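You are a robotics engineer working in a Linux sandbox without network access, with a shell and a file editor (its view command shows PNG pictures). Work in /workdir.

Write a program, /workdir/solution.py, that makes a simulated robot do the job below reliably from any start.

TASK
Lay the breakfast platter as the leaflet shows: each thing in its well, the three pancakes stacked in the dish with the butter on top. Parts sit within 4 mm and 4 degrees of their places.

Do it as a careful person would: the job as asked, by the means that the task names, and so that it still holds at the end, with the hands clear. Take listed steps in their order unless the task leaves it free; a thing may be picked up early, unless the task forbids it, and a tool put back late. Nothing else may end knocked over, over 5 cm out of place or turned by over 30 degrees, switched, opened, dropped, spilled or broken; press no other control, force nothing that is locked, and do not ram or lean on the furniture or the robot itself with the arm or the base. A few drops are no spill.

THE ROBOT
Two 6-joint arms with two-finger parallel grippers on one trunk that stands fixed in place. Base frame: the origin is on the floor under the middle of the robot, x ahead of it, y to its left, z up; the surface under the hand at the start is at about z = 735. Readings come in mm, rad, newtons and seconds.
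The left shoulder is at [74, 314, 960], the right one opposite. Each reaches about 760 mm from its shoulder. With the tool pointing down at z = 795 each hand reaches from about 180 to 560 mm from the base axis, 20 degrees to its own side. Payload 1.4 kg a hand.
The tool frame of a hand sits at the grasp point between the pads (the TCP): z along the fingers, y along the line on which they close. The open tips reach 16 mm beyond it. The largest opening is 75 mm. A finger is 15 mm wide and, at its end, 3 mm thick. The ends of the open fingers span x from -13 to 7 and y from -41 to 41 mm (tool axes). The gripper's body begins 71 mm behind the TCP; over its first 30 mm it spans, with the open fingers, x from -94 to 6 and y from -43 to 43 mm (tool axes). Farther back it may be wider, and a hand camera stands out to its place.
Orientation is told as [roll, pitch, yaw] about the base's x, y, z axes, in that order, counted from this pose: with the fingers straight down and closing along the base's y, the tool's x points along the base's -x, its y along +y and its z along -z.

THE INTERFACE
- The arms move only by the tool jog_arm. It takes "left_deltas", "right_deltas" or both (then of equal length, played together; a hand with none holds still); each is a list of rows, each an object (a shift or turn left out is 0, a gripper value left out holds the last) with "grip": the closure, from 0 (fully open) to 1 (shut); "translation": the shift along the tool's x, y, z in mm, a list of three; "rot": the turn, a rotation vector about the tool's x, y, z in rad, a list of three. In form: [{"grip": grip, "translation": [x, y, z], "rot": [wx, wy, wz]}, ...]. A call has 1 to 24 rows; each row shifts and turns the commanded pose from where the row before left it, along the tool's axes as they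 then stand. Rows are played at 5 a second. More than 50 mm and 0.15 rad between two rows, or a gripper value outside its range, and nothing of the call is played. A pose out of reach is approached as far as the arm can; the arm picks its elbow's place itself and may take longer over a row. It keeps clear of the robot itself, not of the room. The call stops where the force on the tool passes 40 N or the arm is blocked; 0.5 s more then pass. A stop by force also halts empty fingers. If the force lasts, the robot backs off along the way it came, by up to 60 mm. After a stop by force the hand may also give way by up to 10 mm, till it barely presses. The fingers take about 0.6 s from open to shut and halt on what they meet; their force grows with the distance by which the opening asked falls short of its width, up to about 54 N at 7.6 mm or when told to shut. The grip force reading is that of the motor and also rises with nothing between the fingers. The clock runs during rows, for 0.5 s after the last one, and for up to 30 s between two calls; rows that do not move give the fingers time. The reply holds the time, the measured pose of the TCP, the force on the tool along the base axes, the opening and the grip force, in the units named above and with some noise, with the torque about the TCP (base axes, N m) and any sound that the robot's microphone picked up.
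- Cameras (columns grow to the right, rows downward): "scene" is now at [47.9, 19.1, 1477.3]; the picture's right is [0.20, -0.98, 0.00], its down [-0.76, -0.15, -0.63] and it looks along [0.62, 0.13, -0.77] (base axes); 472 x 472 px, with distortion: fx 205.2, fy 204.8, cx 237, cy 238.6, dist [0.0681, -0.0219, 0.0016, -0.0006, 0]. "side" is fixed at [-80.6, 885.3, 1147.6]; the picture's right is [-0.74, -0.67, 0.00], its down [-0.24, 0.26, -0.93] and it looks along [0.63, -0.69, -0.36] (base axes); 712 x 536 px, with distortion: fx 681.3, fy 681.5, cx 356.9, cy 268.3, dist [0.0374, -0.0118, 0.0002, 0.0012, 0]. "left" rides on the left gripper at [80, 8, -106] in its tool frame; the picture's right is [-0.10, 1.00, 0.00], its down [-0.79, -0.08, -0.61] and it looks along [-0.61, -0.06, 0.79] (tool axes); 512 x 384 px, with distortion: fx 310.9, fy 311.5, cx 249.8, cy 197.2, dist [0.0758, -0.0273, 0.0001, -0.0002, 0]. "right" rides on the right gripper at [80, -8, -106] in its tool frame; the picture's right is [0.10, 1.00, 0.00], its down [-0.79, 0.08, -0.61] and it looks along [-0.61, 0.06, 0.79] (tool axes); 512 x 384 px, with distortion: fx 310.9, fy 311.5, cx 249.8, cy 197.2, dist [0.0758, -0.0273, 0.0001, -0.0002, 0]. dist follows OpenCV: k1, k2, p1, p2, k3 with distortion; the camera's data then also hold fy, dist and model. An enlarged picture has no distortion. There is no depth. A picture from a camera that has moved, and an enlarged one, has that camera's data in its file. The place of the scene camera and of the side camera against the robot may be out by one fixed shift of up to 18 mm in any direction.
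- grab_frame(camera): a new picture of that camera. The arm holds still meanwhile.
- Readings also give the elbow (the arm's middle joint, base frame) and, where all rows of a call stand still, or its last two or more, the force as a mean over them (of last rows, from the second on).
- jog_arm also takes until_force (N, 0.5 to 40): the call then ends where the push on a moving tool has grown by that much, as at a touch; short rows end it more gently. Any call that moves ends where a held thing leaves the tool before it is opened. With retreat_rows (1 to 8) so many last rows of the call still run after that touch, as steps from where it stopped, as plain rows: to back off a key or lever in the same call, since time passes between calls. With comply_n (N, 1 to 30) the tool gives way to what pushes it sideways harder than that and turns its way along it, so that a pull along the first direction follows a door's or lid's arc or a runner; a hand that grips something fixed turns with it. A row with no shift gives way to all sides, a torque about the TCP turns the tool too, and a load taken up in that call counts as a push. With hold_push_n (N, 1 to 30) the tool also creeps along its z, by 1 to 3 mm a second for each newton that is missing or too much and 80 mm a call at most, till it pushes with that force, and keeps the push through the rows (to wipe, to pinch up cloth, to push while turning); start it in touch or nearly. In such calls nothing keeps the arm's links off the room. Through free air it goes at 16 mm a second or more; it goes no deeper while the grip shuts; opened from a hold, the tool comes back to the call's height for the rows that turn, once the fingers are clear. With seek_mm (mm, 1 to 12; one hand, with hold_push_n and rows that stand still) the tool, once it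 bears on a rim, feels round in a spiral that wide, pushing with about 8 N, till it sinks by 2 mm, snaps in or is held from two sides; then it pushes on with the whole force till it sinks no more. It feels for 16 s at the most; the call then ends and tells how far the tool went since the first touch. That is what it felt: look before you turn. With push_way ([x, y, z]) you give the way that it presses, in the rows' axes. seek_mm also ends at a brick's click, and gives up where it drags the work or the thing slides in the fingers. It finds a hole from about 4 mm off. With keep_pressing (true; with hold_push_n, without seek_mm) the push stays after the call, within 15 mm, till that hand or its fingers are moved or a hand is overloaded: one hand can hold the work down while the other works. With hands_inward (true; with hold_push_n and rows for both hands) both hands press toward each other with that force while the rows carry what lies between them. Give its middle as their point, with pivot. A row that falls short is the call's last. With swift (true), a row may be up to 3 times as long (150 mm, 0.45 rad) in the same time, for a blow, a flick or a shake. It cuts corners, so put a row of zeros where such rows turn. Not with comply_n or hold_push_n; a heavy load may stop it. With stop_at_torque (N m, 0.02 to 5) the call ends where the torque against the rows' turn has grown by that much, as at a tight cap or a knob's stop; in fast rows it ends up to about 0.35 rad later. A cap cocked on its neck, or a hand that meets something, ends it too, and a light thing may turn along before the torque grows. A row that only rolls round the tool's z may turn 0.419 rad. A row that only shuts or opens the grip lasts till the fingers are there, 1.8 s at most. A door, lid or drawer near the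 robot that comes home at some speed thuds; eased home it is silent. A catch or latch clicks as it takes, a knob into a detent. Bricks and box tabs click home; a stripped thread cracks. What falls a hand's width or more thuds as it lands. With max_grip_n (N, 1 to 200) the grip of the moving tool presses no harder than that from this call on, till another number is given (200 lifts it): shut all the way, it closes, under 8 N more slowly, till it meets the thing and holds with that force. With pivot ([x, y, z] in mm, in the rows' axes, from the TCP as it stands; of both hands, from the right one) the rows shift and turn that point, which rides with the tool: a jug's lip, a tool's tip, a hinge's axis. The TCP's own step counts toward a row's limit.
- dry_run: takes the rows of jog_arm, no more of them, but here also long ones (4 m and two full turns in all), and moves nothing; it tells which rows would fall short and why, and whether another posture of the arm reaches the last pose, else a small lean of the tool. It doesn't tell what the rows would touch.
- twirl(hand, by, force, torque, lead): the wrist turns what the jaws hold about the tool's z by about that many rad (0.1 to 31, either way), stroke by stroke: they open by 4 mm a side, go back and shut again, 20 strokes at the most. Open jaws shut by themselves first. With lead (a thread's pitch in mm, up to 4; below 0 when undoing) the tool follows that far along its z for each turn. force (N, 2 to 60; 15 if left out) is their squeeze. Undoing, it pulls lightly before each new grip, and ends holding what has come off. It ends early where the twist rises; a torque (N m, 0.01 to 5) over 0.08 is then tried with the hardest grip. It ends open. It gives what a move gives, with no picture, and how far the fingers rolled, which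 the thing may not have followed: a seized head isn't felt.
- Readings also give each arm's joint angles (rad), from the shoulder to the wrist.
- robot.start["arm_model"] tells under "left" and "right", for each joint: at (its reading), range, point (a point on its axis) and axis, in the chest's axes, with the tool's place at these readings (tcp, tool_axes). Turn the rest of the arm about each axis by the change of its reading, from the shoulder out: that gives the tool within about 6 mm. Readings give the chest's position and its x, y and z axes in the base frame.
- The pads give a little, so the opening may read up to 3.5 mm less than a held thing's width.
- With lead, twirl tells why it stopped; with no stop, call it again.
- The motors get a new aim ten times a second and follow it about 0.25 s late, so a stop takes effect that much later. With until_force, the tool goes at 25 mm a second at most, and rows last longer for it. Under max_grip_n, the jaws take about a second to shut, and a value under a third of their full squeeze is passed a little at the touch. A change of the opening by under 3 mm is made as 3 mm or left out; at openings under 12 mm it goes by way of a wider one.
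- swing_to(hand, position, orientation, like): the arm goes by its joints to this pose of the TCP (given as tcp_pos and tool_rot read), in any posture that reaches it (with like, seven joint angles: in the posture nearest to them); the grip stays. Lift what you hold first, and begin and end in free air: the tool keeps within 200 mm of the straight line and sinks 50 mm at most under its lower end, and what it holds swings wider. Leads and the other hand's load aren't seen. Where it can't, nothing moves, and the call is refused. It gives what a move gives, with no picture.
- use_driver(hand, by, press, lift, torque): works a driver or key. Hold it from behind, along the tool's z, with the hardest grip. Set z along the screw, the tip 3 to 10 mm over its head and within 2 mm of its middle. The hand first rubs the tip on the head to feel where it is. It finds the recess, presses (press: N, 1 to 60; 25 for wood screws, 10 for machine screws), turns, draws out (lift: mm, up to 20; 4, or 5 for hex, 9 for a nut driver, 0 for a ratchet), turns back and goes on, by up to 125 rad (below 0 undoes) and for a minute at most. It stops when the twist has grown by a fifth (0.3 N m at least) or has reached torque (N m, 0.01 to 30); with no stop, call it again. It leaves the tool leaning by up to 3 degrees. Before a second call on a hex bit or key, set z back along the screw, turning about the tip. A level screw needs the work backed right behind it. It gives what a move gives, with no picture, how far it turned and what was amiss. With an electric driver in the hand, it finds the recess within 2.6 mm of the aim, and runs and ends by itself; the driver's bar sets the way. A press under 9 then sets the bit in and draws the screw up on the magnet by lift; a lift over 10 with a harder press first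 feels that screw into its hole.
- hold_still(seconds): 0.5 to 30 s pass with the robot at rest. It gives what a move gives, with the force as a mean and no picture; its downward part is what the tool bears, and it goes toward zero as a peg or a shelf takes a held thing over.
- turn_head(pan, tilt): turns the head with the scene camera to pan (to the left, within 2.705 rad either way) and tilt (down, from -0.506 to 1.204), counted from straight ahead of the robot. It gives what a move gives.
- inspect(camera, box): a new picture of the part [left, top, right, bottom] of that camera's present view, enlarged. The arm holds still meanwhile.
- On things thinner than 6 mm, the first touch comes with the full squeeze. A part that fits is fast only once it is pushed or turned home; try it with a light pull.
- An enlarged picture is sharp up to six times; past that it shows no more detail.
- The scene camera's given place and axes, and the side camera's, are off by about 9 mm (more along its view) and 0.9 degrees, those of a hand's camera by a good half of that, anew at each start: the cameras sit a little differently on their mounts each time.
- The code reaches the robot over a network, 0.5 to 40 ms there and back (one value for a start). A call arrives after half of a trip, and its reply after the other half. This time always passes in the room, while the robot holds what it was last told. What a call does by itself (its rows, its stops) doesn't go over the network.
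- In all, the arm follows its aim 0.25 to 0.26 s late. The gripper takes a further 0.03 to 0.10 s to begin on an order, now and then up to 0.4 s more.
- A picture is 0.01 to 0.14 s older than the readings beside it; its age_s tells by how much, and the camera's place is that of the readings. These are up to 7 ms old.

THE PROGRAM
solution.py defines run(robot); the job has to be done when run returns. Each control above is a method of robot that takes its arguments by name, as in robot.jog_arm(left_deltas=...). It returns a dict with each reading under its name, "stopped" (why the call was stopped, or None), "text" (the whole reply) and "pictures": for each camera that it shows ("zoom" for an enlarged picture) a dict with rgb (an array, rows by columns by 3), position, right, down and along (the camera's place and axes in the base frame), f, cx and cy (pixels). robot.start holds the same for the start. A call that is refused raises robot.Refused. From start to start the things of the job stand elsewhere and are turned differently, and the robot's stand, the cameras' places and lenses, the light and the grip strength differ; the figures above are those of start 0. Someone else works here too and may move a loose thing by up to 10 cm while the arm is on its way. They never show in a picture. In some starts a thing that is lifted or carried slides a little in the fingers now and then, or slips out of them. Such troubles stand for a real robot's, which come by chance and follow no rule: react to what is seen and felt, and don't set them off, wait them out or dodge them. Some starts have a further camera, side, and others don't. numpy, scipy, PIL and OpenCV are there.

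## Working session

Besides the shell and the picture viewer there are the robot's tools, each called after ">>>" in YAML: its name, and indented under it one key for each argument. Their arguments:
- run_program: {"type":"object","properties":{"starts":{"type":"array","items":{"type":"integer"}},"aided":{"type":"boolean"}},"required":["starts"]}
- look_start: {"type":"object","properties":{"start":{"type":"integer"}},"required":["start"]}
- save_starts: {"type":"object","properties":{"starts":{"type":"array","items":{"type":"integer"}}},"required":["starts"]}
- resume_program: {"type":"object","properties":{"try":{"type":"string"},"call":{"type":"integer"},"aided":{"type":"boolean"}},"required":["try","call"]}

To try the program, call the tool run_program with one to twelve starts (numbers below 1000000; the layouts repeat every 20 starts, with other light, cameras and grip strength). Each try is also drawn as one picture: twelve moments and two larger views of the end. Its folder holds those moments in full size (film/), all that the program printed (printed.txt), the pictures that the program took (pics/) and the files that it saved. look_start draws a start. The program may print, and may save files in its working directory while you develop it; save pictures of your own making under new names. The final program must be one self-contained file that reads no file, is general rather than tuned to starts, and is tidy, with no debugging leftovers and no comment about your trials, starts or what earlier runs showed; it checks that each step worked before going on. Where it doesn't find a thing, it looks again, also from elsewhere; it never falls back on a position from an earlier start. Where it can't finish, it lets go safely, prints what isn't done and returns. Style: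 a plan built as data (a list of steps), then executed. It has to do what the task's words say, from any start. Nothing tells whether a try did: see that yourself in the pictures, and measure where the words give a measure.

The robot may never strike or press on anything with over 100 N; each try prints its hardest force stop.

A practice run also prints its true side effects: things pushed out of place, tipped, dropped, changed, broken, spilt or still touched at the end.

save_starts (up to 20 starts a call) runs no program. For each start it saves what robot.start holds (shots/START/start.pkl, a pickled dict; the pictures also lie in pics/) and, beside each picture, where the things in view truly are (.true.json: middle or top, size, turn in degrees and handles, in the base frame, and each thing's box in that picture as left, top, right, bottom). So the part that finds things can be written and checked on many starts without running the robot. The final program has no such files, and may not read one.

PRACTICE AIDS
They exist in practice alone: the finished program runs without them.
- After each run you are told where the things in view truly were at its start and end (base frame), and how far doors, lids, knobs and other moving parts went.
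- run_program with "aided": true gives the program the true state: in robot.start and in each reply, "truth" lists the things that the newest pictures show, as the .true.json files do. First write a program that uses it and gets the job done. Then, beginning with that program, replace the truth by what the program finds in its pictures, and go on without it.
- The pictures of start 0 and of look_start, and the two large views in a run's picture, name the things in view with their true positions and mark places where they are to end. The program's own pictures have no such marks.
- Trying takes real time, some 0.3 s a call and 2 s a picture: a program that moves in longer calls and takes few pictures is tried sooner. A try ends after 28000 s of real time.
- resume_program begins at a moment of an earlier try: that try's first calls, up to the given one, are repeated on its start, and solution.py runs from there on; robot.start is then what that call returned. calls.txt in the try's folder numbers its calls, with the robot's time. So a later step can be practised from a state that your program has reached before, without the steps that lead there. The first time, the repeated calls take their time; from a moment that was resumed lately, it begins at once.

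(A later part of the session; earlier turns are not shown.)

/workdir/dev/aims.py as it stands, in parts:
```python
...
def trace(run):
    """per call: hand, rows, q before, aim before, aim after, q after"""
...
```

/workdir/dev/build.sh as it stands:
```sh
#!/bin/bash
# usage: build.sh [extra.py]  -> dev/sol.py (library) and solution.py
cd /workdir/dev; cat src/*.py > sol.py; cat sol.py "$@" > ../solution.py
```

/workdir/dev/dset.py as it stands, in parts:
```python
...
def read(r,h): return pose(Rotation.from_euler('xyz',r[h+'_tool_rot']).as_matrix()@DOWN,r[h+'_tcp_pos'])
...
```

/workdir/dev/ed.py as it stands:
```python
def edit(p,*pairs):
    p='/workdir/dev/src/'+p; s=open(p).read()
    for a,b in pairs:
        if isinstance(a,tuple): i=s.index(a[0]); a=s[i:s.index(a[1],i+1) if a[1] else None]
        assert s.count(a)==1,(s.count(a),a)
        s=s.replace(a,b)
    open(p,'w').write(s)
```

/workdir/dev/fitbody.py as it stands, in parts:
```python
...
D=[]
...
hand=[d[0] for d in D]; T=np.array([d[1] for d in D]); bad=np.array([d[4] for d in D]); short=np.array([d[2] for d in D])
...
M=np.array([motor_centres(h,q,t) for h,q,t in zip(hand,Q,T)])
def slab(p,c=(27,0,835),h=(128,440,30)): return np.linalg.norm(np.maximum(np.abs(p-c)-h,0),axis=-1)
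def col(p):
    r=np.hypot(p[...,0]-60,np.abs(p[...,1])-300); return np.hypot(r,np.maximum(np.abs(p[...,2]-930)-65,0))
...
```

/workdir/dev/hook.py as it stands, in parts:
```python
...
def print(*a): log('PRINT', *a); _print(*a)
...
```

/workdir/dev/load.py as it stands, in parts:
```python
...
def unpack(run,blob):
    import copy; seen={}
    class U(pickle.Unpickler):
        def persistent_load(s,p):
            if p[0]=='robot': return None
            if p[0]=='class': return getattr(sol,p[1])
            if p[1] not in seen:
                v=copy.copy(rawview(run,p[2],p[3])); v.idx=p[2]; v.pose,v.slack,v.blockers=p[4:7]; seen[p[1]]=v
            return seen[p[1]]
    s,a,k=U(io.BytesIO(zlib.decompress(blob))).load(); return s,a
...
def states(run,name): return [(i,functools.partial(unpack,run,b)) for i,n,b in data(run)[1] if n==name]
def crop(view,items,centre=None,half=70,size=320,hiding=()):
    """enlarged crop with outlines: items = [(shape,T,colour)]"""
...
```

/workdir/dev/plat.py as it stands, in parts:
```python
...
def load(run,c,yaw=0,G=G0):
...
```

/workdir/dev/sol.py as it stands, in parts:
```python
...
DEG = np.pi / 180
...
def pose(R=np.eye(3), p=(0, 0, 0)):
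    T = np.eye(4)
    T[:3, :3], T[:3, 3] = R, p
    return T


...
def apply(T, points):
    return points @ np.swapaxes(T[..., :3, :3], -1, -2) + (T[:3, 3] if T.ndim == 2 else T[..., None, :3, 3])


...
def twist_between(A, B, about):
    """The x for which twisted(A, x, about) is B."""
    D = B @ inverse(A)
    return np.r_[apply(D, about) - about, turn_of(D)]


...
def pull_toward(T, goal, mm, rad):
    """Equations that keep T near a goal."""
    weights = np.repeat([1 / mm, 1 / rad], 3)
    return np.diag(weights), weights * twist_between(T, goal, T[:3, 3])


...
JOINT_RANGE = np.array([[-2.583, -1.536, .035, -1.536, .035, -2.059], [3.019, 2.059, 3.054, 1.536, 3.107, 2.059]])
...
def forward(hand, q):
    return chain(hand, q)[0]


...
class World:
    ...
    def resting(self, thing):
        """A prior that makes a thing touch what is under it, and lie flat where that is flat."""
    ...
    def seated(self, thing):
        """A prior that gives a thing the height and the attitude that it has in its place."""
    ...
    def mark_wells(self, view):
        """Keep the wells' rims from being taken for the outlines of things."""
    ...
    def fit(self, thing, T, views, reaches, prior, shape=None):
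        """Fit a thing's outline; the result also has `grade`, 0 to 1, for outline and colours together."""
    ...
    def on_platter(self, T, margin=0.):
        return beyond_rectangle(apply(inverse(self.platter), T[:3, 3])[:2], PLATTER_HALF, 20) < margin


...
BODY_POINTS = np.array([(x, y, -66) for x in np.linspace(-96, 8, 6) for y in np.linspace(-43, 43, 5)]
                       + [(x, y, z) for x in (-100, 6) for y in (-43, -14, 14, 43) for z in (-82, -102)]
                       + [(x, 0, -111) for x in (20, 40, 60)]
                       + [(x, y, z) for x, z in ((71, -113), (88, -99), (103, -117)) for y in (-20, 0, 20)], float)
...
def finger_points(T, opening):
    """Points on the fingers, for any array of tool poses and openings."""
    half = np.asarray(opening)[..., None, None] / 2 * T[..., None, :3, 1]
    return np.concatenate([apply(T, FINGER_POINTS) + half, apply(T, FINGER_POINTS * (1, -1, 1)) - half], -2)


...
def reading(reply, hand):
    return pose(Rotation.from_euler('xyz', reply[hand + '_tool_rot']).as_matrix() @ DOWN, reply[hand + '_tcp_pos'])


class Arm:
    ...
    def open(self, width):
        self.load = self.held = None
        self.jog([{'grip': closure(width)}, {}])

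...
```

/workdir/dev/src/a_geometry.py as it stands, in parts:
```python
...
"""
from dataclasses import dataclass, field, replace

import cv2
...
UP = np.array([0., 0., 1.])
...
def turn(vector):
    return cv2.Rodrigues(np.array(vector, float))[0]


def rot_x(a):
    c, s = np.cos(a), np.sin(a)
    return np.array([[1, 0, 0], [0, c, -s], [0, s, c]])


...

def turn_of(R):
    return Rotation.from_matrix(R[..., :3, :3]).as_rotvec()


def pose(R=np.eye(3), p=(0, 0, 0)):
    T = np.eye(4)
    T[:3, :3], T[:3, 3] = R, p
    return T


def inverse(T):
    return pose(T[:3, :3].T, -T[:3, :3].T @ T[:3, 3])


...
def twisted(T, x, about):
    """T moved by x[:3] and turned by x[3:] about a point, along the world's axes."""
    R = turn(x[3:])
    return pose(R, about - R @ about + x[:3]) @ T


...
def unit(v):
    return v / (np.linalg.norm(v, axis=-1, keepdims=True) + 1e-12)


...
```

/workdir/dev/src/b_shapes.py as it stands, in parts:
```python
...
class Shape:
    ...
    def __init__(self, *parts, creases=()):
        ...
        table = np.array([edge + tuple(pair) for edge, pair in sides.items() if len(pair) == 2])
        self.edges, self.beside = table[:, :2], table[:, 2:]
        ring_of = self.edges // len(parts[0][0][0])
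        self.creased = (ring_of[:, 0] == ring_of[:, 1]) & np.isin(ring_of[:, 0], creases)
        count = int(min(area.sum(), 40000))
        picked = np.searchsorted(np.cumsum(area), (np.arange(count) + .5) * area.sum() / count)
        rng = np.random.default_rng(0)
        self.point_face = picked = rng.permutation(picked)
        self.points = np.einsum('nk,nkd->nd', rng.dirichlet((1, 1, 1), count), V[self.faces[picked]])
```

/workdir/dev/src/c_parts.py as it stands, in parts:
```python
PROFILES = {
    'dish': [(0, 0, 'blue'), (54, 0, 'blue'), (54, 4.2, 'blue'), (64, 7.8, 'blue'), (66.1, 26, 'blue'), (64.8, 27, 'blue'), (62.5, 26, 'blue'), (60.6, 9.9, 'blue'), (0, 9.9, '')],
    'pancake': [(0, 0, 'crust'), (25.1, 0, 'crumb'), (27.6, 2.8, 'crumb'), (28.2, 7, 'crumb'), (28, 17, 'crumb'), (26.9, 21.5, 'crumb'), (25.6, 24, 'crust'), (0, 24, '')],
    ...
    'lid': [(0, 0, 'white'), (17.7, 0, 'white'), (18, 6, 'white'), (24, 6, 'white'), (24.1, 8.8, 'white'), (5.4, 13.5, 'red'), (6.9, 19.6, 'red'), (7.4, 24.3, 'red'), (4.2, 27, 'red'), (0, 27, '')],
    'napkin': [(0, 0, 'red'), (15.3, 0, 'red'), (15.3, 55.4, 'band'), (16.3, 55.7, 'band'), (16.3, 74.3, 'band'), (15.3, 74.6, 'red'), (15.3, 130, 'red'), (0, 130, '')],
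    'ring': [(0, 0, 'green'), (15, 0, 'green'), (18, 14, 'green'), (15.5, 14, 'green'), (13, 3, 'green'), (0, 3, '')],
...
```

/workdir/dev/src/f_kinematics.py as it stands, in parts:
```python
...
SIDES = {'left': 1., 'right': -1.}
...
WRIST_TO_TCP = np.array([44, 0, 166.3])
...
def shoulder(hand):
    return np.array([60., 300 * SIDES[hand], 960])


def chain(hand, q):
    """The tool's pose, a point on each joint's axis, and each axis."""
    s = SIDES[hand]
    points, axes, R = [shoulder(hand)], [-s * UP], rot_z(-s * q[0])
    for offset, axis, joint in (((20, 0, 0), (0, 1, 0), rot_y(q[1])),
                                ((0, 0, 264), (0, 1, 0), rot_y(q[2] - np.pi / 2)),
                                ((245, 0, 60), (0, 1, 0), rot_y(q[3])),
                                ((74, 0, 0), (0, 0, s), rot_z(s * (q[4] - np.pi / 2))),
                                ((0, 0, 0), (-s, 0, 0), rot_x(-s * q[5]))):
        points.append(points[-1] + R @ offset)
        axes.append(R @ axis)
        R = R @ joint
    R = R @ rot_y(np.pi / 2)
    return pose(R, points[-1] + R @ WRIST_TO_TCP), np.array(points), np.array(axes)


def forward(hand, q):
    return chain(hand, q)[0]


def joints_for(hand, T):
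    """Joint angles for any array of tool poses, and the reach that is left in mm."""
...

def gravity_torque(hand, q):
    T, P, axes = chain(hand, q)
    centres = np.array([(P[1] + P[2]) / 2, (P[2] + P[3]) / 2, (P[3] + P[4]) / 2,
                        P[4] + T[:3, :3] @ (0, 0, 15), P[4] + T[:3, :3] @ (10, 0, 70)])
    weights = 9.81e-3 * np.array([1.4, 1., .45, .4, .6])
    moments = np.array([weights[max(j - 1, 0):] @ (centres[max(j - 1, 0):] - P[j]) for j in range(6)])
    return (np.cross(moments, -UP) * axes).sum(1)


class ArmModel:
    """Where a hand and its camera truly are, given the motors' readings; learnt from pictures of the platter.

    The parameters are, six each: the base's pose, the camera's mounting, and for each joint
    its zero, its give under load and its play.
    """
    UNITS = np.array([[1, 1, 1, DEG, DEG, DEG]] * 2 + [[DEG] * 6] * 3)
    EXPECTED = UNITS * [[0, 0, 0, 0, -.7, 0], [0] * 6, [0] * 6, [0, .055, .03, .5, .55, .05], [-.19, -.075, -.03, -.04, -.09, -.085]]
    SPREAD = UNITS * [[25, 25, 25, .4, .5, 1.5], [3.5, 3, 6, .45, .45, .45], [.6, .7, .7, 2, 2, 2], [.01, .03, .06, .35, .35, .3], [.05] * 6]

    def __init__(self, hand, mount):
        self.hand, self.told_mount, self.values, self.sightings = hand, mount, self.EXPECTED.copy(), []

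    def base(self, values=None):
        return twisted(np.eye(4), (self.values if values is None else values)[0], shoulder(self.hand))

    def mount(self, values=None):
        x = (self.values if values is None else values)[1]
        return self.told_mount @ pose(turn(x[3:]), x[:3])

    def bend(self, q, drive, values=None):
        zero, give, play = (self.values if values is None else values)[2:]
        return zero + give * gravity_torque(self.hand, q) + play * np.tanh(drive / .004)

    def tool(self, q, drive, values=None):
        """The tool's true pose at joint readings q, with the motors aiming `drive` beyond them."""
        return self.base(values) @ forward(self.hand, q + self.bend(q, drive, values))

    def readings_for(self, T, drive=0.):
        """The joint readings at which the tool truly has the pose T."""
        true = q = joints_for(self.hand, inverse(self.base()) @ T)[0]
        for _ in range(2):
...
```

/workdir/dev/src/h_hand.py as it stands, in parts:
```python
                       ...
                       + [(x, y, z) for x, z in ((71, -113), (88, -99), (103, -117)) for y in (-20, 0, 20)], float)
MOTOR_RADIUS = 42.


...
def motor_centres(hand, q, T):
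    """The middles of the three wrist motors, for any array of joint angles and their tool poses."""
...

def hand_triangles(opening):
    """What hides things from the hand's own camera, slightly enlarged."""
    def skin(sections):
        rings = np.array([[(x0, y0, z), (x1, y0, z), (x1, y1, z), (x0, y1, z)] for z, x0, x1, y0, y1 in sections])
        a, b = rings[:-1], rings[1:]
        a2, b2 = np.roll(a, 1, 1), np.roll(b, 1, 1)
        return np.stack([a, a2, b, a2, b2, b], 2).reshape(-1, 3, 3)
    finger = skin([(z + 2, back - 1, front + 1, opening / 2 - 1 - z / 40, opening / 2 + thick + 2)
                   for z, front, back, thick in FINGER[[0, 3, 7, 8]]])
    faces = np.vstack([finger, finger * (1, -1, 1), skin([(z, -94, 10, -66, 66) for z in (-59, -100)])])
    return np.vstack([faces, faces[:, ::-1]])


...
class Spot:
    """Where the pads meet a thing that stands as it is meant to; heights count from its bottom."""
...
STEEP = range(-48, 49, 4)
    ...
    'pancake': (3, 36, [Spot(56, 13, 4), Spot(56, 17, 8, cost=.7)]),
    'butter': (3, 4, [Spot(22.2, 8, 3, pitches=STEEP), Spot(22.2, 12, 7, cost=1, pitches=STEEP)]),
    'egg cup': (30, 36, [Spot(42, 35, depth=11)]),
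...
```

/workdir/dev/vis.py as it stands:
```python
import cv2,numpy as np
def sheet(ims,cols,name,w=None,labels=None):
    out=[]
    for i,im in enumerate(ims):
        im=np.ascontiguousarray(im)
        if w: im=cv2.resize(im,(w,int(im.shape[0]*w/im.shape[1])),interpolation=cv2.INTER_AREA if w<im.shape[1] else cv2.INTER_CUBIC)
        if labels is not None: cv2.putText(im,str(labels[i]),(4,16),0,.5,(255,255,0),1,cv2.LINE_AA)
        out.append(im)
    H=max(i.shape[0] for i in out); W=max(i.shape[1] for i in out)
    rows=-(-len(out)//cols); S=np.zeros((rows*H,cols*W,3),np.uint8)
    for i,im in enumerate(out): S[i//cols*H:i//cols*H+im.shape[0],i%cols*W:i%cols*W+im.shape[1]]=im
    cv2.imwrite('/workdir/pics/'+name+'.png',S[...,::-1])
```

```bash
cd /workdir/dev && cat > fitbody2.py <<'E'
from fitbody import *
parts={'cam':apply(T,BODY_POINTS[46:]),'body':apply(T,BODY_POINTS[:46]),'fing':finger_points(T,np.full(len(T),75.)),'m0':M[:,:1],'m1':M[:,1:2],'m2':M[:,2:]}
F={}
for n,p in parts.items(): F[n+'_slab']=slab(p).min(1); F[n+'_col']=col(p).min(1)
names=list(F); X=np.array([F[n] for n in names]).T
ok=np.array([(Q[k]>JOINT_RANGE[0]+.02).all() and (Q[k]<JOINT_RANGE[1]-.02).all() for k in range(len(Q))])
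w=np.where(bad,-np.minimum(np.maximum(short,np.array([d[3] for d in D])*200),15)/2,1.)*ok
thr=np.zeros(len(names))
for it in range(6):
    for j in range(len(names)):
        best=None
        for t in np.arange(0,200,2.):
            thr[j]=t; acc=(X>=thr).all(1); s=(w*acc).sum()
            if best is None or s>best[0]+.01: best=(s,t)
        thr[j]=best[1]
acc=(X>=thr).all(1)
print(dict(zip(names,thr))); print('accepted bad',(acc&bad&ok).sum(),np.sort(short[acc&bad&ok]),'rejected ok',(~acc&~bad&ok).sum(),'of',(~bad&ok).sum())
for k in np.flatnonzero(acc&bad&ok&(short>8))[:20]: print(hand[k][0],T[k,:3,3].round(),short[k],D[k][3],X[k].round(), Q[k])
E
python fitbody2.py
```

```text
{'cam_slab': np.float64(4.0), 'cam_col': np.float64(54.0), 'body_slab': np.float64(26.0), 'body_col': np.float64(84.0), 'fing_slab': np.float64(2.0), 'fing_col': np.float64(0.0), 'm0_slab': np.float64(92.0), 'm0_col': np.float64(0.0), 'm1_slab': np.float64(0.0), 'm1_col': np.float64(0.0), 'm2_slab': np.float64(112.0), 'm2_col': np.float64(142.0)}
accepted bad 29 [ 3.  3.  3.  3.  3.  3.  3.  3.  3.  3.  3.  3.  3.  3.  3.  3.  5.  5.  5.  5.  5.  8.  8.  8.  9. 11. 19. 31. 32.] rejected ok 275 of 2080
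r [ 286. -203.  750.] 32.0 0.0 [  8. 139.  69. 177.  83. 195.  97. 206. 162. 271. 130. 174.] [ 0.52  0.24  2.77 -0.31  1.89  0.57]
r [284. -44. 750.] 31.0 0.0 [ 10. 294.  58. 285.  67. 278.  95. 327. 133. 341. 144. 318.] [1.   0.56 2.14 0.32 2.12 1.35]
l [301. 107. 766.] 19.0 0.0 [ 17. 184.  67. 228.  84. 248.  92. 243. 150. 302. 124. 200.] [ 0.81  0.3   2.66 -0.45  1.93  0.46]
l [298.  29. 756.] 9.0 0.0 [ 25. 272.  61. 315.  70. 301.  94. 339. 125. 311. 147. 338.] [1.05 0.67 1.94 0.57 2.26 1.63]
r [ 313. -155.  786.] 11.0 0.0 [ 11. 188.  77. 206.  99. 219.  99. 228. 158. 289. 137. 188.] [ 0.76  0.19  2.7  -0.33  2.15  0.7 ]
```

```bash
cd /workdir/dev && bash build.sh && cat > v5.py <<'E'
from load import *
ims=[];lab=[]
for run in ('017_1','017_2','017_18'):
  n=0
  for i,f in states(run,'measure_held'):
    job,(arm,view)=f()
    if arm.load.kind=='pancake' and n<2 or arm.load.kind=='butter':
        n+=1
        ims.append(crop(view,[(arm.load.shape,arm.load.pose,(0,255,0))],half=42,size=400)); lab.append(f'{run} {i} op{arm.opening}')
vis.sheet(ims[:8],4,'held',labels=lab[:8])
E
python v5.py
```

```text
(no output)
```

View /workdir/pics/held.png

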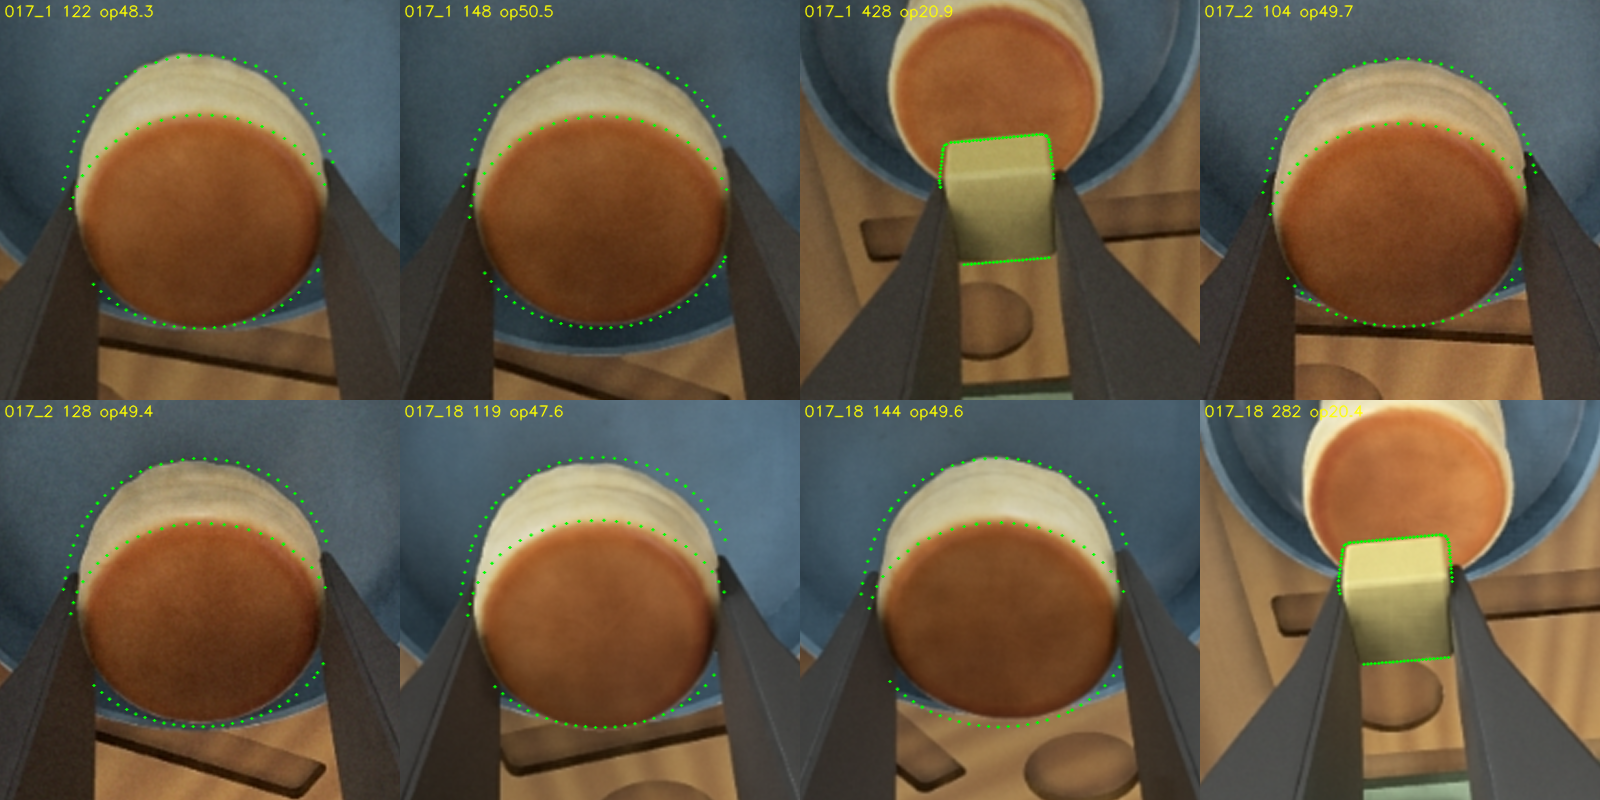

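```bash
cd /workdir/dev && cat > v6.py <<'E'
from load import *
ims=[];lab=[]
for run,kind,lo,hi in (('017_18','napkin',590,600),('017_3','napkin',765,775),('017_2','fork',1390,1396),('017_2','fork',1425,1432),('017_3','spoon',1008,1014),('017_3','fork',1228,1235)):
  for i,f in states(run,'measure'):
    if not lo<=i<=hi: continue
    job,(thing,view)=f(); w=job.world; w.mark_wells(view)
    a=w.fit(thing,thing.pose,[view],(6,4,3,2,1.5,1),w.resting(thing)); b=w.fit(thing,w.platter@thing.seat,[view],(4,3,2,1.5,1,1),w.seated(thing))
    seat=w.platter@thing.seat
    print(run,i,kind,'released',(thing.pose-seat)[:3,3],'free',(a.pose-seat)[:3,3],'%.2f %.2f'%(a.grade,a.merit),'seated',(b.pose-seat)[:3,3],'%.2f %.2f'%(b.grade,b.merit))
    ims.append(crop(view,[(thing.shape,b.pose,(0,255,0)),(thing.shape,a.pose,(255,0,255))],half=105,size=560)); lab.append(f'{run} {i}')
vis.sheet(ims[:6],3,'held',labels=lab)
E
python v6.py
```

```text
017_18 597 napkin released [1.4  0.87 2.11] free [-2.34  1.14  5.19] 0.90 1.16 seated [4.93 2.21 0.08] 0.63 0.78
017_3 773 napkin released [ 1.28 -3.03  2.73] free [-0.44 -1.45  4.67] 0.97 1.31 seated [ 8.1  -1.62  0.1 ] 0.54 0.66
017_3 775 napkin released [-1.19 -1.46  5.06] free [ 1.77 -1.39  5.8 ] 0.94 1.26 seated [ 5.88 -2.02  0.1 ] 0.56 0.73
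017_2 1395 fork released [0.94 1.75 3.98] free [-4.22  1.38  6.67] 0.85 1.05 seated [3.46 1.22 0.06] 0.78 0.97
017_2 1431 fork released [0.09 1.23 2.68] free [-6.08  0.88  8.52] 0.95 1.17 seated [1.37 0.34 0.02] 0.77 0.98
017_3 1013 spoon released [1.63 1.95 5.17] free [-6.87 -0.78  8.46] 0.81 1.03 seated [ 7.95 -1.46 -0.07] 0.72 0.91
017_3 1234 fork released [-0.91 -2.53  6.54] free [-7.61  1.66 12.56] 0.62 0.82 seated [ 0.2  -0.44  0.  ] 0.93 1.15
```

View /workdir/pics/held.png

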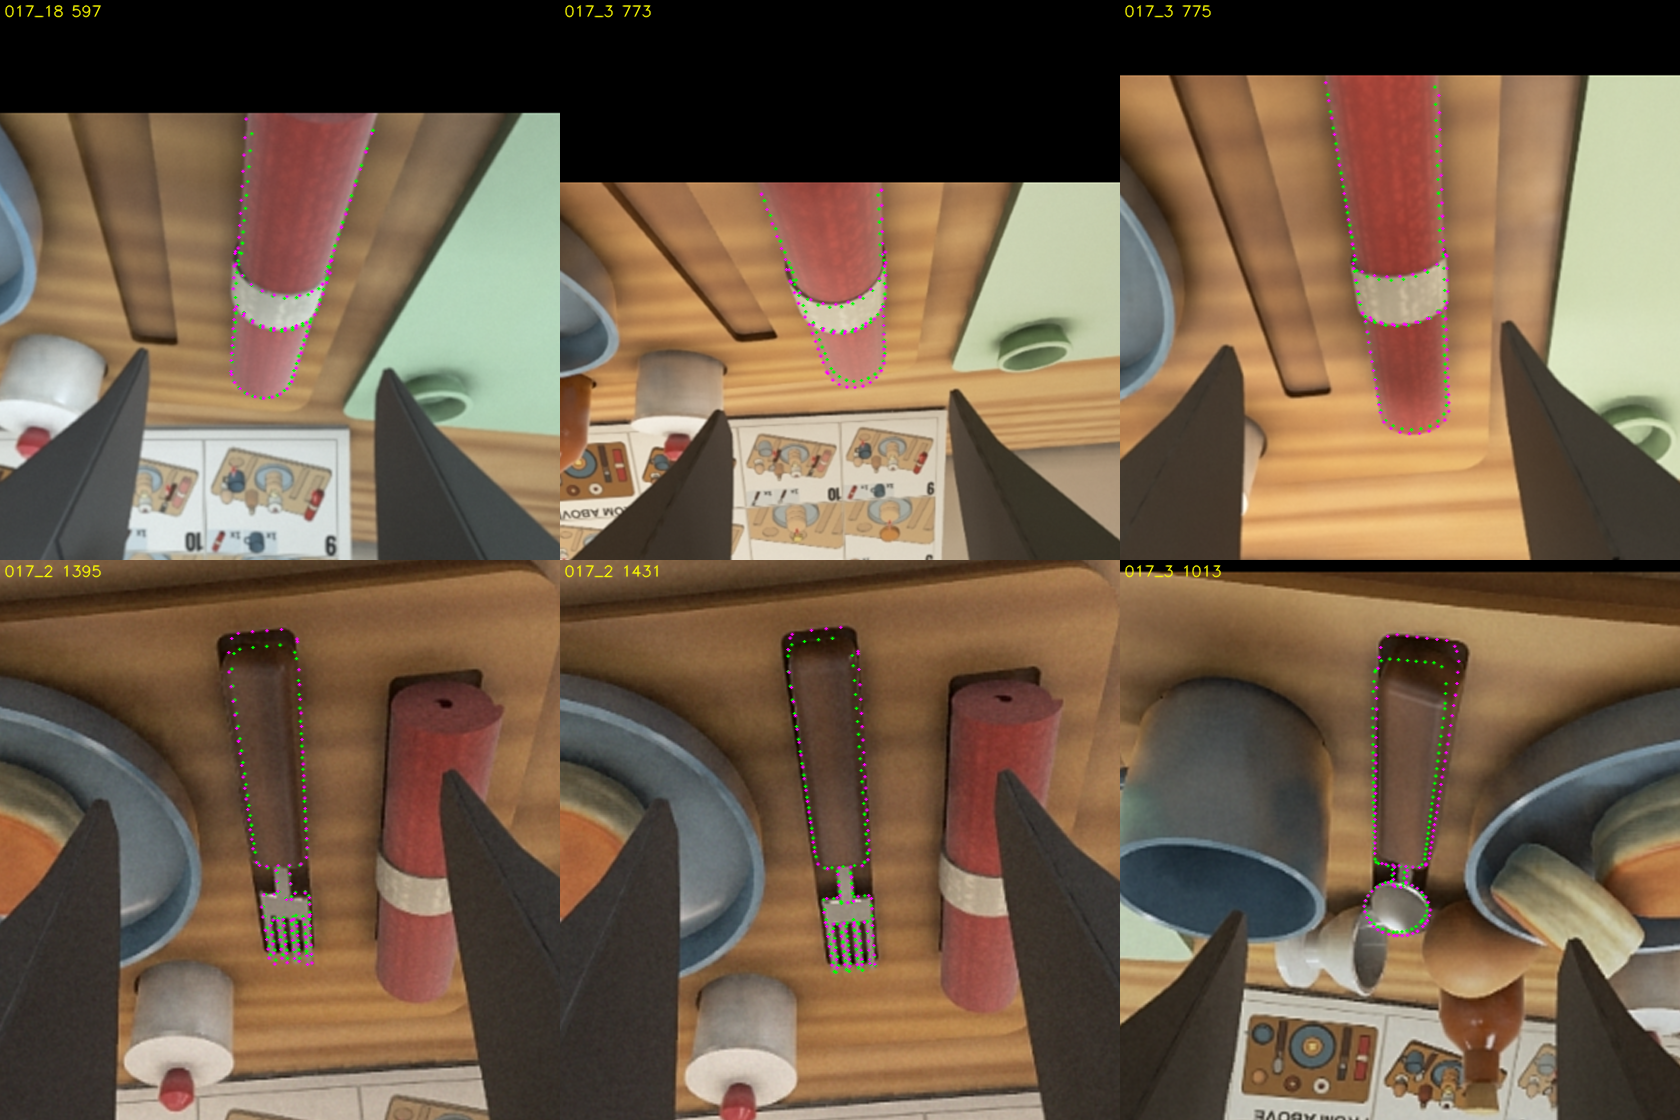

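```bash
cd /workdir/dev && cat > v7.py <<'E'
from load import *
import collections
R=collections.defaultdict(list)
for run in ('017_18','017_3','017_2','017_1'):
  for i,f in states(run,'measure'):
    job,(thing,view)=f(); w=job.world; w.mark_wells(view)
    if thing.kind=='egg': continue
    a=w.fit(thing,thing.pose,[view],(6,4,3,2,1.5,1),w.resting(thing))
    if a.grade<.7 or (w.on_platter(a.pose,30) and thing.kind!='napkin'): continue
    b=w.fit(thing,a.pose,[view],(2,1.5,1,1),lambda T:pull_toward(T,a.pose,20,1*DEG))
    R[thing.kind+(' slot' if w.on_platter(a.pose) else '')].append((round(float(b.pose[2,3]-a.pose[2,3]),1),round(float(a.pose[2,3])),round(a.grade,2)))
for k,v in R.items(): print(k,v)
E
python v7.py; grep -h -i napkin ../runs/017_start*/printed.txt | head -3; python - <<'E'
import json,glob
for k in range(8):
    d=json.load(open(sorted(glob.glob(f'/workdir/shots/{k}/pics/*scene*.true.json'))[0]))
    if isinstance(d,dict): d=[v for v in d.values() if isinstance(v,list)][0]
    print([(t['centre'][2],t['size'],t['foot_top_z'],t['tilt']) for t in d if 'napkin' in t['name']])
E
```

```text
dish [(0.2, 757, 1.0), (-0.3, 759, 0.77), (-0.1, 758, 0.8), (0.3, 758, 0.96)]
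pancake [(-0.8, 755, 0.87), (-0.1, 755, 0.96), (1.3, 753, 0.87), (-0.7, 755, 0.85), (-0.3, 756, 0.93), (-0.5, 755, 0.9), (-0.7, 755, 0.94), (0.3, 755, 0.9), (0.4, 757, 0.91)]
butter [(-0.4, 751, 1.0), (0.1, 751, 1.0), (-0.2, 751, 1.0)]
egg cup [(-0.3, 762, 0.88), (-0.8, 763, 0.76), (-0.0, 762, 0.97), (-0.1, 762, 0.88)]
cruet [(-1.7, 788, 0.84), (-0.6, 788, 0.94), (-0.2, 788, 0.91), (-0.9, 788, 0.86)]
pot [(-0.0, 762, 0.86), (0.3, 764, 0.98), (0.1, 764, 0.85), (-0.1, 763, 0.85)]
lid [(-0.1, 756, 0.94), (-0.1, 757, 1.0), (0.1, 757, 0.99), (0.1, 757, 0.94)]
cup [(-0.1, 772, 0.89), (0.2, 773, 0.88), (0.1, 773, 0.97)]
napkin [(1.6, 760, 0.92), (1.4, 761, 0.94), (0.8, 760, 0.97), (1.3, 760, 0.94)]
napkin slot [(0.4, 766, 0.9), (0.5, 767, 0.96), (-0.1, 766, 0.98), (1.7, 765, 0.86), (0.0, 765, 0.96), (0.1, 766, 0.98), (2.8, 763, 0.96), (0.2, 766, 0.95), (2.0, 764, 0.89), (1.8, 764, 0.95), (0.3, 766, 0.99), (0.4, 765, 0.96), (1.2, 765, 0.93), (0.1, 766, 0.97), (0.3, 767, 0.94), (0.4, 766, 0.93), (0.8, 766, 0.94), (1.6, 764, 0.95), (0.5, 766, 0.95), (0.2, 766, 0.93), (1.2, 765, 0.92), (0.3, 766, 0.92), (0.2, 767, 0.93), (0.2, 764, 0.91), (1.7, 766, 0.94), (0.8, 767, 0.95), (1.8, 766, 0.92), (0.5, 767, 1.0), (2.9, 765, 0.95), (0.1, 768, 0.99), (3.4, 765, 0.95), (2.8, 764, 0.95), (0.1, 768, 0.96), (0.0, 768, 0.98), (2.5, 765, 0.95), (0.1, 768, 1.0), (1.0, 765, 0.97)]
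spoon [(-2.1, 750, 0.94), (-1.1, 750, 0.99), (-1.7, 751, 1.0), (0.1, 752, 1.0), (-0.5, 750, 0.99), (-0.5, 750, 0.99), (0.2, 753, 0.98), (-1.1, 750, 0.96)]
fork [(-0.0, 751, 0.79), (1.2, 752, 0.99), (0.4, 751, 0.93), (-0.0, 751, 0.96), (0.4, 751, 0.99), (-2.5, 750, 0.96), (0.0, 751, 0.79)]
napkin: no way to move the cup
napkin: no way to move the cup
napkin: no way to move the cup
[(759.0, [32.0, 130.0, 32.0], [743.0, 775.0], 0)]
[(759.0, [32.0, 130.0, 32.0], [743.0, 775.0], 0)]
[(759.0, [32.0, 130.0, 32.0], [743.0, 775.0], 0)]
[(759.0, [32.0, 130.0, 32.0], [743.0, 775.0], 0)]
[(759.0, [32.0, 130.0, 32.0], [743.0, 775.0], 0)]
[(759.0, [32.0, 130.0, 32.0], [743.0, 775.0], 0)]
[(759.0, [32.0, 130.0, 32.0], [743.0, 775.0], 0)]
[(759.0, [32.0, 130.0, 32.0], [743.0, 775.0], 0)]
```

```bash
cd /workdir/dev && cat > f7.py <<'E'
from aims import *
t=trace('017_2'); D=[];E=[]
for i,(h,rows,q0,a0,a1,q1,r) in t.items():
    j=np.array(r[h+'_joint angles'])[[0,1,3,4,5,6]]
    D.append(j-q1); E.append(twist_between(reading(r,h),forward(h,j),reading(r,h)[:3,3]))
print(1e3*np.mean(D,0),1e3*np.std(D,0)); print(np.mean(E,0)*[1,1,1,1e3,1e3,1e3],np.std(E,0)*[1,1,1,1e3,1e3,1e3])
np.set_printoptions(precision=0,formatter={'float':lambda x:'%4.0f'%x})
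p=None
for i in range(304,321):
    if i in t:
        h,rows,q0,a0,a1,q1,r=t[i]; j=np.array(r[h+'_joint angles'])[[0,1,3,4,5,6]]
        if p is not None: print(i,'%2d'%len(rows),'cmdlead',1e3*(a1-p),'dq',1e3*(j-p),'lead',1e3*(a1-j),j[2]*1e3)
        p=j
E
python f7.py
```

```text
[-0.02 -0.08  0.07 -0.04 -0.03 -0.02] [0.71 0.99 1.49 1.35 0.87 0.92]
[ 0.    0.01  0.02 -0.01 -0.04  0.01] [0.29 0.27 0.29 0.99 1.05 1.  ]
306  5 cmdlead [ -14   26  102 -107    7   16] dq [ -12   14   73  -77    0    1] lead [  -2   12   29  -30    7   15] 906.0
307  1 cmdlead [   5   16   21  -41  -12   11] dq [   0    1    0   -3   -6    0] lead [   5   15   21  -38   -6   11] 906.0
308  1 cmdlead [   8   16   14  -44  -13    8] dq [   3    2    2  -11   -1    2] lead [   5   14   12  -33  -12    6] 908.0
309  1 cmdlead [   7   10    9  -24  -16    4] dq [   0    0   -2    0   -4    0] lead [   7   10   11  -24  -12    4] 906.0
310  1 cmdlead [   8    7    7  -17   -8    3] dq [   0   -2   -5   -2   -3   -2] lead [   8    9   12  -15   -5    5] 901.0
311  1 cmdlead [   9   17    9   15   -4    3] dq [   2    2    0   14    0    0] lead [   7   15    9    1   -4    3] 901.0
312  1 cmdlead [   5   18    6  -11    9    2] dq [  -2    2   -4    4    3    0] lead [   7   16   10  -15    6    2] 897.0
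313  1 cmdlead [   5   11    6  -20    5    2] dq [   0    2  -10   -2    0    0] lead [   5    9   16  -18    5    2] 887.0
314  1 cmdlead [   6   17   18   11    3    2] dq [   0    3   -2   14   -2    0] lead [   6   14   20   -3    5    2] 885.0
315  1 cmdlead [   7   18   13  -14    4    1] dq [   2    9   -7    4    2    0] lead [   5    9   20  -18    2    1] 878.0
316  1 cmdlead [   6   23   24  -35   10    1] dq [   0    0    2  -14    0    0] lead [   6   23   22  -21   10    1] 880.0
317  1 cmdlead [   4   30   25  -27   13    1] dq [  -2    7   -2    0    0    0] lead [   6   23   27  -27   13    1] 878.0
318  1 cmdlead [   7   27   28  -33    9    1] dq [   2    2    2   -6    0    0] lead [   5   25   26  -27    9    1] 880.0
319  1 cmdlead [   3   28   28  -29   10    1] dq [  -2    3    1   -7    0    0] lead [   5   25   27  -22   10    1] 881.0
320  1 cmdlead [   4   10    9   -7    6    1] dq [  -1    0    0    2   -2    0] lead [   5   10    9   -9    8    1] 881.0
```

```bash
cd /workdir/dev && cp -r src /tmp/src017 && python - <<'E'
from ed import edit
edit('a_geometry.py',
("from dataclasses import dataclass, field, replace\n","import copy\nfrom dataclasses import dataclass, field, replace\nfrom functools import partial\n"),
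(("def rot_x(a):","def turn_of(R)"),'''def rot(axis, a):
    """The rotation about the x, y or z axis (0, 1, 2), for an angle or any array of them."""
    i, j = (axis + 1) % 3, (axis + 2) % 3
    R = np.zeros(np.shape(a) + (3, 3))
    R[..., axis, axis] = 1
    R[..., i, i] = R[..., j, j] = np.cos(a)
    R[..., j, i], R[..., i, j] = np.sin(a), -np.sin(a)
    return R


rot_x, rot_y, rot_z = (partial(rot, axis) for axis in range(3))


'''),
('''    T = np.eye(4)
    T[:3, :3], T[:3, 3] = R, p
    return T''','''    T = np.zeros(np.broadcast_shapes(np.shape(R)[:-2], np.shape(p)[:-1]) + (4, 4))
    T[..., :3, :3], T[..., :3, 3], T[..., 3, 3] = R, p, 1
    return T'''))
edit('b_shapes.py',
('''        self.points = np.einsum('nk,nkd->nd', rng.dirichlet((1, 1, 1), count), V[self.faces[picked]])
''','''        self.points = np.einsum('nk,nkd->nd', rng.dirichlet((1, 1, 1), count), V[self.faces[picked]])

    def squeezed(self, direction, factor):
        """A copy that is scaled along one direction."""
        S, shape = np.eye(3) + (factor - 1) * np.outer(direction, direction), copy.copy(self)
        shape.vertices, shape.points, shape.normals = self.vertices @ S, self.points @ S, unit(self.normals @ np.linalg.inv(S))
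        return shape
'''))
edit('c_parts.py',
("(60.6, 9.9, 'blue'), (0, 9.9, '')]","(60.6, 9.9, 'blue'), (53, 6, 'blue'), (0, 6, '')]"),
("(15.3, 0, 'red'), (15.3, 55.4, 'band'), (16.3, 55.7, 'band'), (16.3, 74.3, 'band'), (15.3, 74.6, 'red'), (15.3, 130, 'red')","(15.45, 0, 'red'), (15.45, 55.4, 'band'), (16.3, 55.7, 'band'), (16.3, 74.3, 'band'), (15.45, 74.6, 'red'), (15.45, 130, 'red')"))
edit('f_kinematics.py',
(("def chain(hand, q):","def forward"),'''def chain(hand, q):
    """The tool's pose, a point on each joint's axis, and each axis; for any array of joint angles."""
    s, q = SIDES[hand], np.moveaxis(q, -1, 0)
    R = rot_z(-s * q[0])
    points, axes = [shoulder(hand) + 0 * R[..., 2]], [-s * R[..., 2]]
    for offset, axis, joint in (((20, 0, 0), (0, 1, 0), rot_y(q[1])),
                                ((0, 0, 264), (0, 1, 0), rot_y(q[2] - np.pi / 2)),
                                ((245, 0, 60), (0, 1, 0), rot_y(q[3])),
                                ((74, 0, 0), (0, 0, s), rot_z(s * (q[4] - np.pi / 2))),
                                ((0, 0, 0), (-s, 0, 0), rot_x(-s * q[5]))):
        points.append(points[-1] + R @ offset)
        axes.append(R @ axis)
        R = R @ joint
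    R = R @ rot_y(np.pi / 2)
    return pose(R, points[-1] + R @ WRIST_TO_TCP), np.stack(points, -2), np.stack(axes, -2)


'''),
(("def gravity_torque",None),'''def gravity_torque(hand, q):
    """What the arm's own weight asks of each joint, in N m."""
    T, pivots, axes = chain(hand, q)
    links = (pivots[..., 1:4, :] + pivots[..., 2:5, :]) / 2
    centres = np.concatenate([links, apply(T, np.array([(0, 0, 15), (10, 0, 70)]) - WRIST_TO_TCP)], -2)
    weights = 9.81e-3 * np.triu(np.tile([1.4, 1., .45, .4, .6], (6, 1)), -1)
    moments = weights @ centres - weights.sum(1, keepdims=True) * pivots
    return (np.cross(moments, -UP) * axes).sum(-1)


class ArmModel:
    """Where a hand and its camera truly are, given the motors' readings; learnt from pictures of the platter.

    The parameters are, six each: the base's pose, the camera's mounting, and for each joint
    its zero, its give under the motor's torque and its play.
    """
    UNITS = np.array([[1, 1, 1, DEG, DEG, DEG]] * 2 + [[DEG] * 6] * 3)
    EXPECTED = UNITS * [[0, 0, 0, 0, -.7, 0], [0] * 6, [0] * 6, [.08, .043, .024, .33, .4, .36], [.12] * 6]
    SPREAD = UNITS * [[25, 25, 25, .4, .5, 1.5], [3.5, 3, 6, .45, .45, .45], [.6, .7, .7, 2, 2, 2],
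                      [.04, .025, .03, .25, .25, .25], [.07] * 6]
    GAIN = np.array([80., 80, 80, 10, 10, 10])              # a motor's torque for each rad that it aims ahead
    TAKE_UP = np.array([.3, .3, .3, .1, .1, .1])            # the torque that takes up a joint's play

    def __init__(self, hand, mount):
        self.hand, self.told_mount, self.values, self.sightings = hand, mount, self.EXPECTED.copy(), []

    def base(self):
        return twisted(np.eye(4), self.values[0], shoulder(self.hand))

    def mount(self):
        return self.told_mount @ pose(turn(self.values[1, 3:]), self.values[1, :3])

    def bend(self, q, drive=0.):
        zero, give, play = self.values[2:]
        torque = gravity_torque(self.hand, q) - self.GAIN * drive
        return zero + give * torque + play * np.tanh(torque / self.TAKE_UP)

    def tool(self, q, drive):
        """The tool's true pose at joint readings q, with the motors aiming `drive` beyond them."""
        return self.base() @ forward(self.hand, q + self.bend(q, drive))

    def readings_for(self, T, drive=0.):
        """The joint readings at which the tool truly has the pose T."""
        true = joints_for(self.hand, inverse(self.base()) @ T)[0]
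        return true - self.bend(true - self.values[2], drive)

    def learn(self, q, drive, camera, information):
        """Take in one measured pose of the camera, with its information about a twist at the camera."""
        covariance = np.linalg.inv(information) + np.diag([.35] * 3 + [.07 * DEG] * 3) ** 2
        self.sightings.append((q, drive, camera, np.linalg.cholesky(np.linalg.inv(covariance)).T))
        q, drive, seen, weights = (np.array(column) for column in zip(*self.sightings))

        def misses(z):
            self.values = self.EXPECTED + self.SPREAD * z.reshape(5, 6)
            T = self.tool(q, drive) @ self.mount()
            twists = np.c_[(T - seen)[:, :3, 3], turn_of(T[:, :3, :3] @ seen[:, :3, :3].transpose(0, 2, 1))]
            return np.einsum('nij,nj->ni', weights, twists)
        z, trust = ((self.values - self.EXPECTED) / self.SPREAD).ravel(), np.ones((len(q), 1))
        now = misses(z)
        J = np.stack([(misses(z + 1e-3 * e) - now) / 1e-3 for e in np.eye(30)], -1)
        for _ in range(4):
            A = (J * trust[..., None]).reshape(-1, 30)
            z = z - np.linalg.solve(A.T @ A + np.eye(30), A.T @ (now * trust).ravel() + z)
            now = misses(z)
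            trust = 1 / np.sqrt(1 + (now ** 2).sum(1, keepdims=True) / 60)
'''))
edit('h_hand.py',
('''def hand_triangles(opening):''','''def trunk_gap(hand, q):
    """How far a hand at these joint readings stays from where the robot halts it for its own trunk's sake."""
    T = forward(hand, q)
    points, motors = apply(T, OUTERMOST), motor_centres(hand, q, T)

    def from_slab(p):
        return np.linalg.norm(np.maximum(np.abs(p - (27, 0, 835)) - (128, 440, 30), 0), axis=-1).min(-1)

    def from_column(p):
        d = np.abs(p - shoulder(hand) + 30 * UP)
        return np.linalg.norm(np.maximum(d - 65 * UP, 0), axis=-1).min(-1)
    return np.minimum.reduce([from_slab(points) - 16, from_slab(motors) - 62, from_column(points) - 66, from_column(motors) - 130])


def hand_triangles(opening):'''),
("MOTOR_RADIUS = 42.\n","OUTERMOST = np.vstack([BODY_POINTS[[0, 4, 25, 29]], BODY_POINTS[30:46], BODY_POINTS[-9:], [(0, 0, 0)]])\nMOTOR_RADIUS = 42.\n"),
("Spot(22.2, 8, 3, pitches=STEEP), Spot(22.2, 12, 7, cost=1, pitches=STEEP)]","Spot(22.2, 8, 3, pitches=STEEP), Spot(22.2, 12, 7, cost=1, pitches=STEEP),\n                      Spot(22.2, 7.6, -20, depth=6, cost=2)]"))
E
cat > /tmp/chk.py <<'E'
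import sys,importlib.util,numpy as np,glob
def load(d,n):
    src=''.join(open(f).read() for f in sorted(glob.glob(d+'/*.py'))); import types; m=types.ModuleType(n); sys.modules[n]=m; exec(src,m.__dict__); return m
a,b=load('/tmp/src017','a'),load('/workdir/dev/src','b')
q=np.random.rand(5,6)
for h in a.SIDES:
    print(np.abs(np.array([a.forward(h,x) for x in q])-b.forward(h,q)).max(), np.abs(np.array([a.gravity_torque(h,x) for x in q])-b.gravity_torque(h,q)).max(),np.abs(a.chain(h,q[0])[2]-b.chain(h,q[0])[2]).max(), b.trunk_gap(h,q))
E
python /tmp/chk.py
```

```text
0.0 1.7763568394002505e-15 0.0 [359.90349634 357.15410472 331.61885191 323.28862568 317.47848548]
0.0 1.7763568394002505e-15 0.0 [359.90349634 357.15410472 331.61885191 323.28862568 317.47848548]
```

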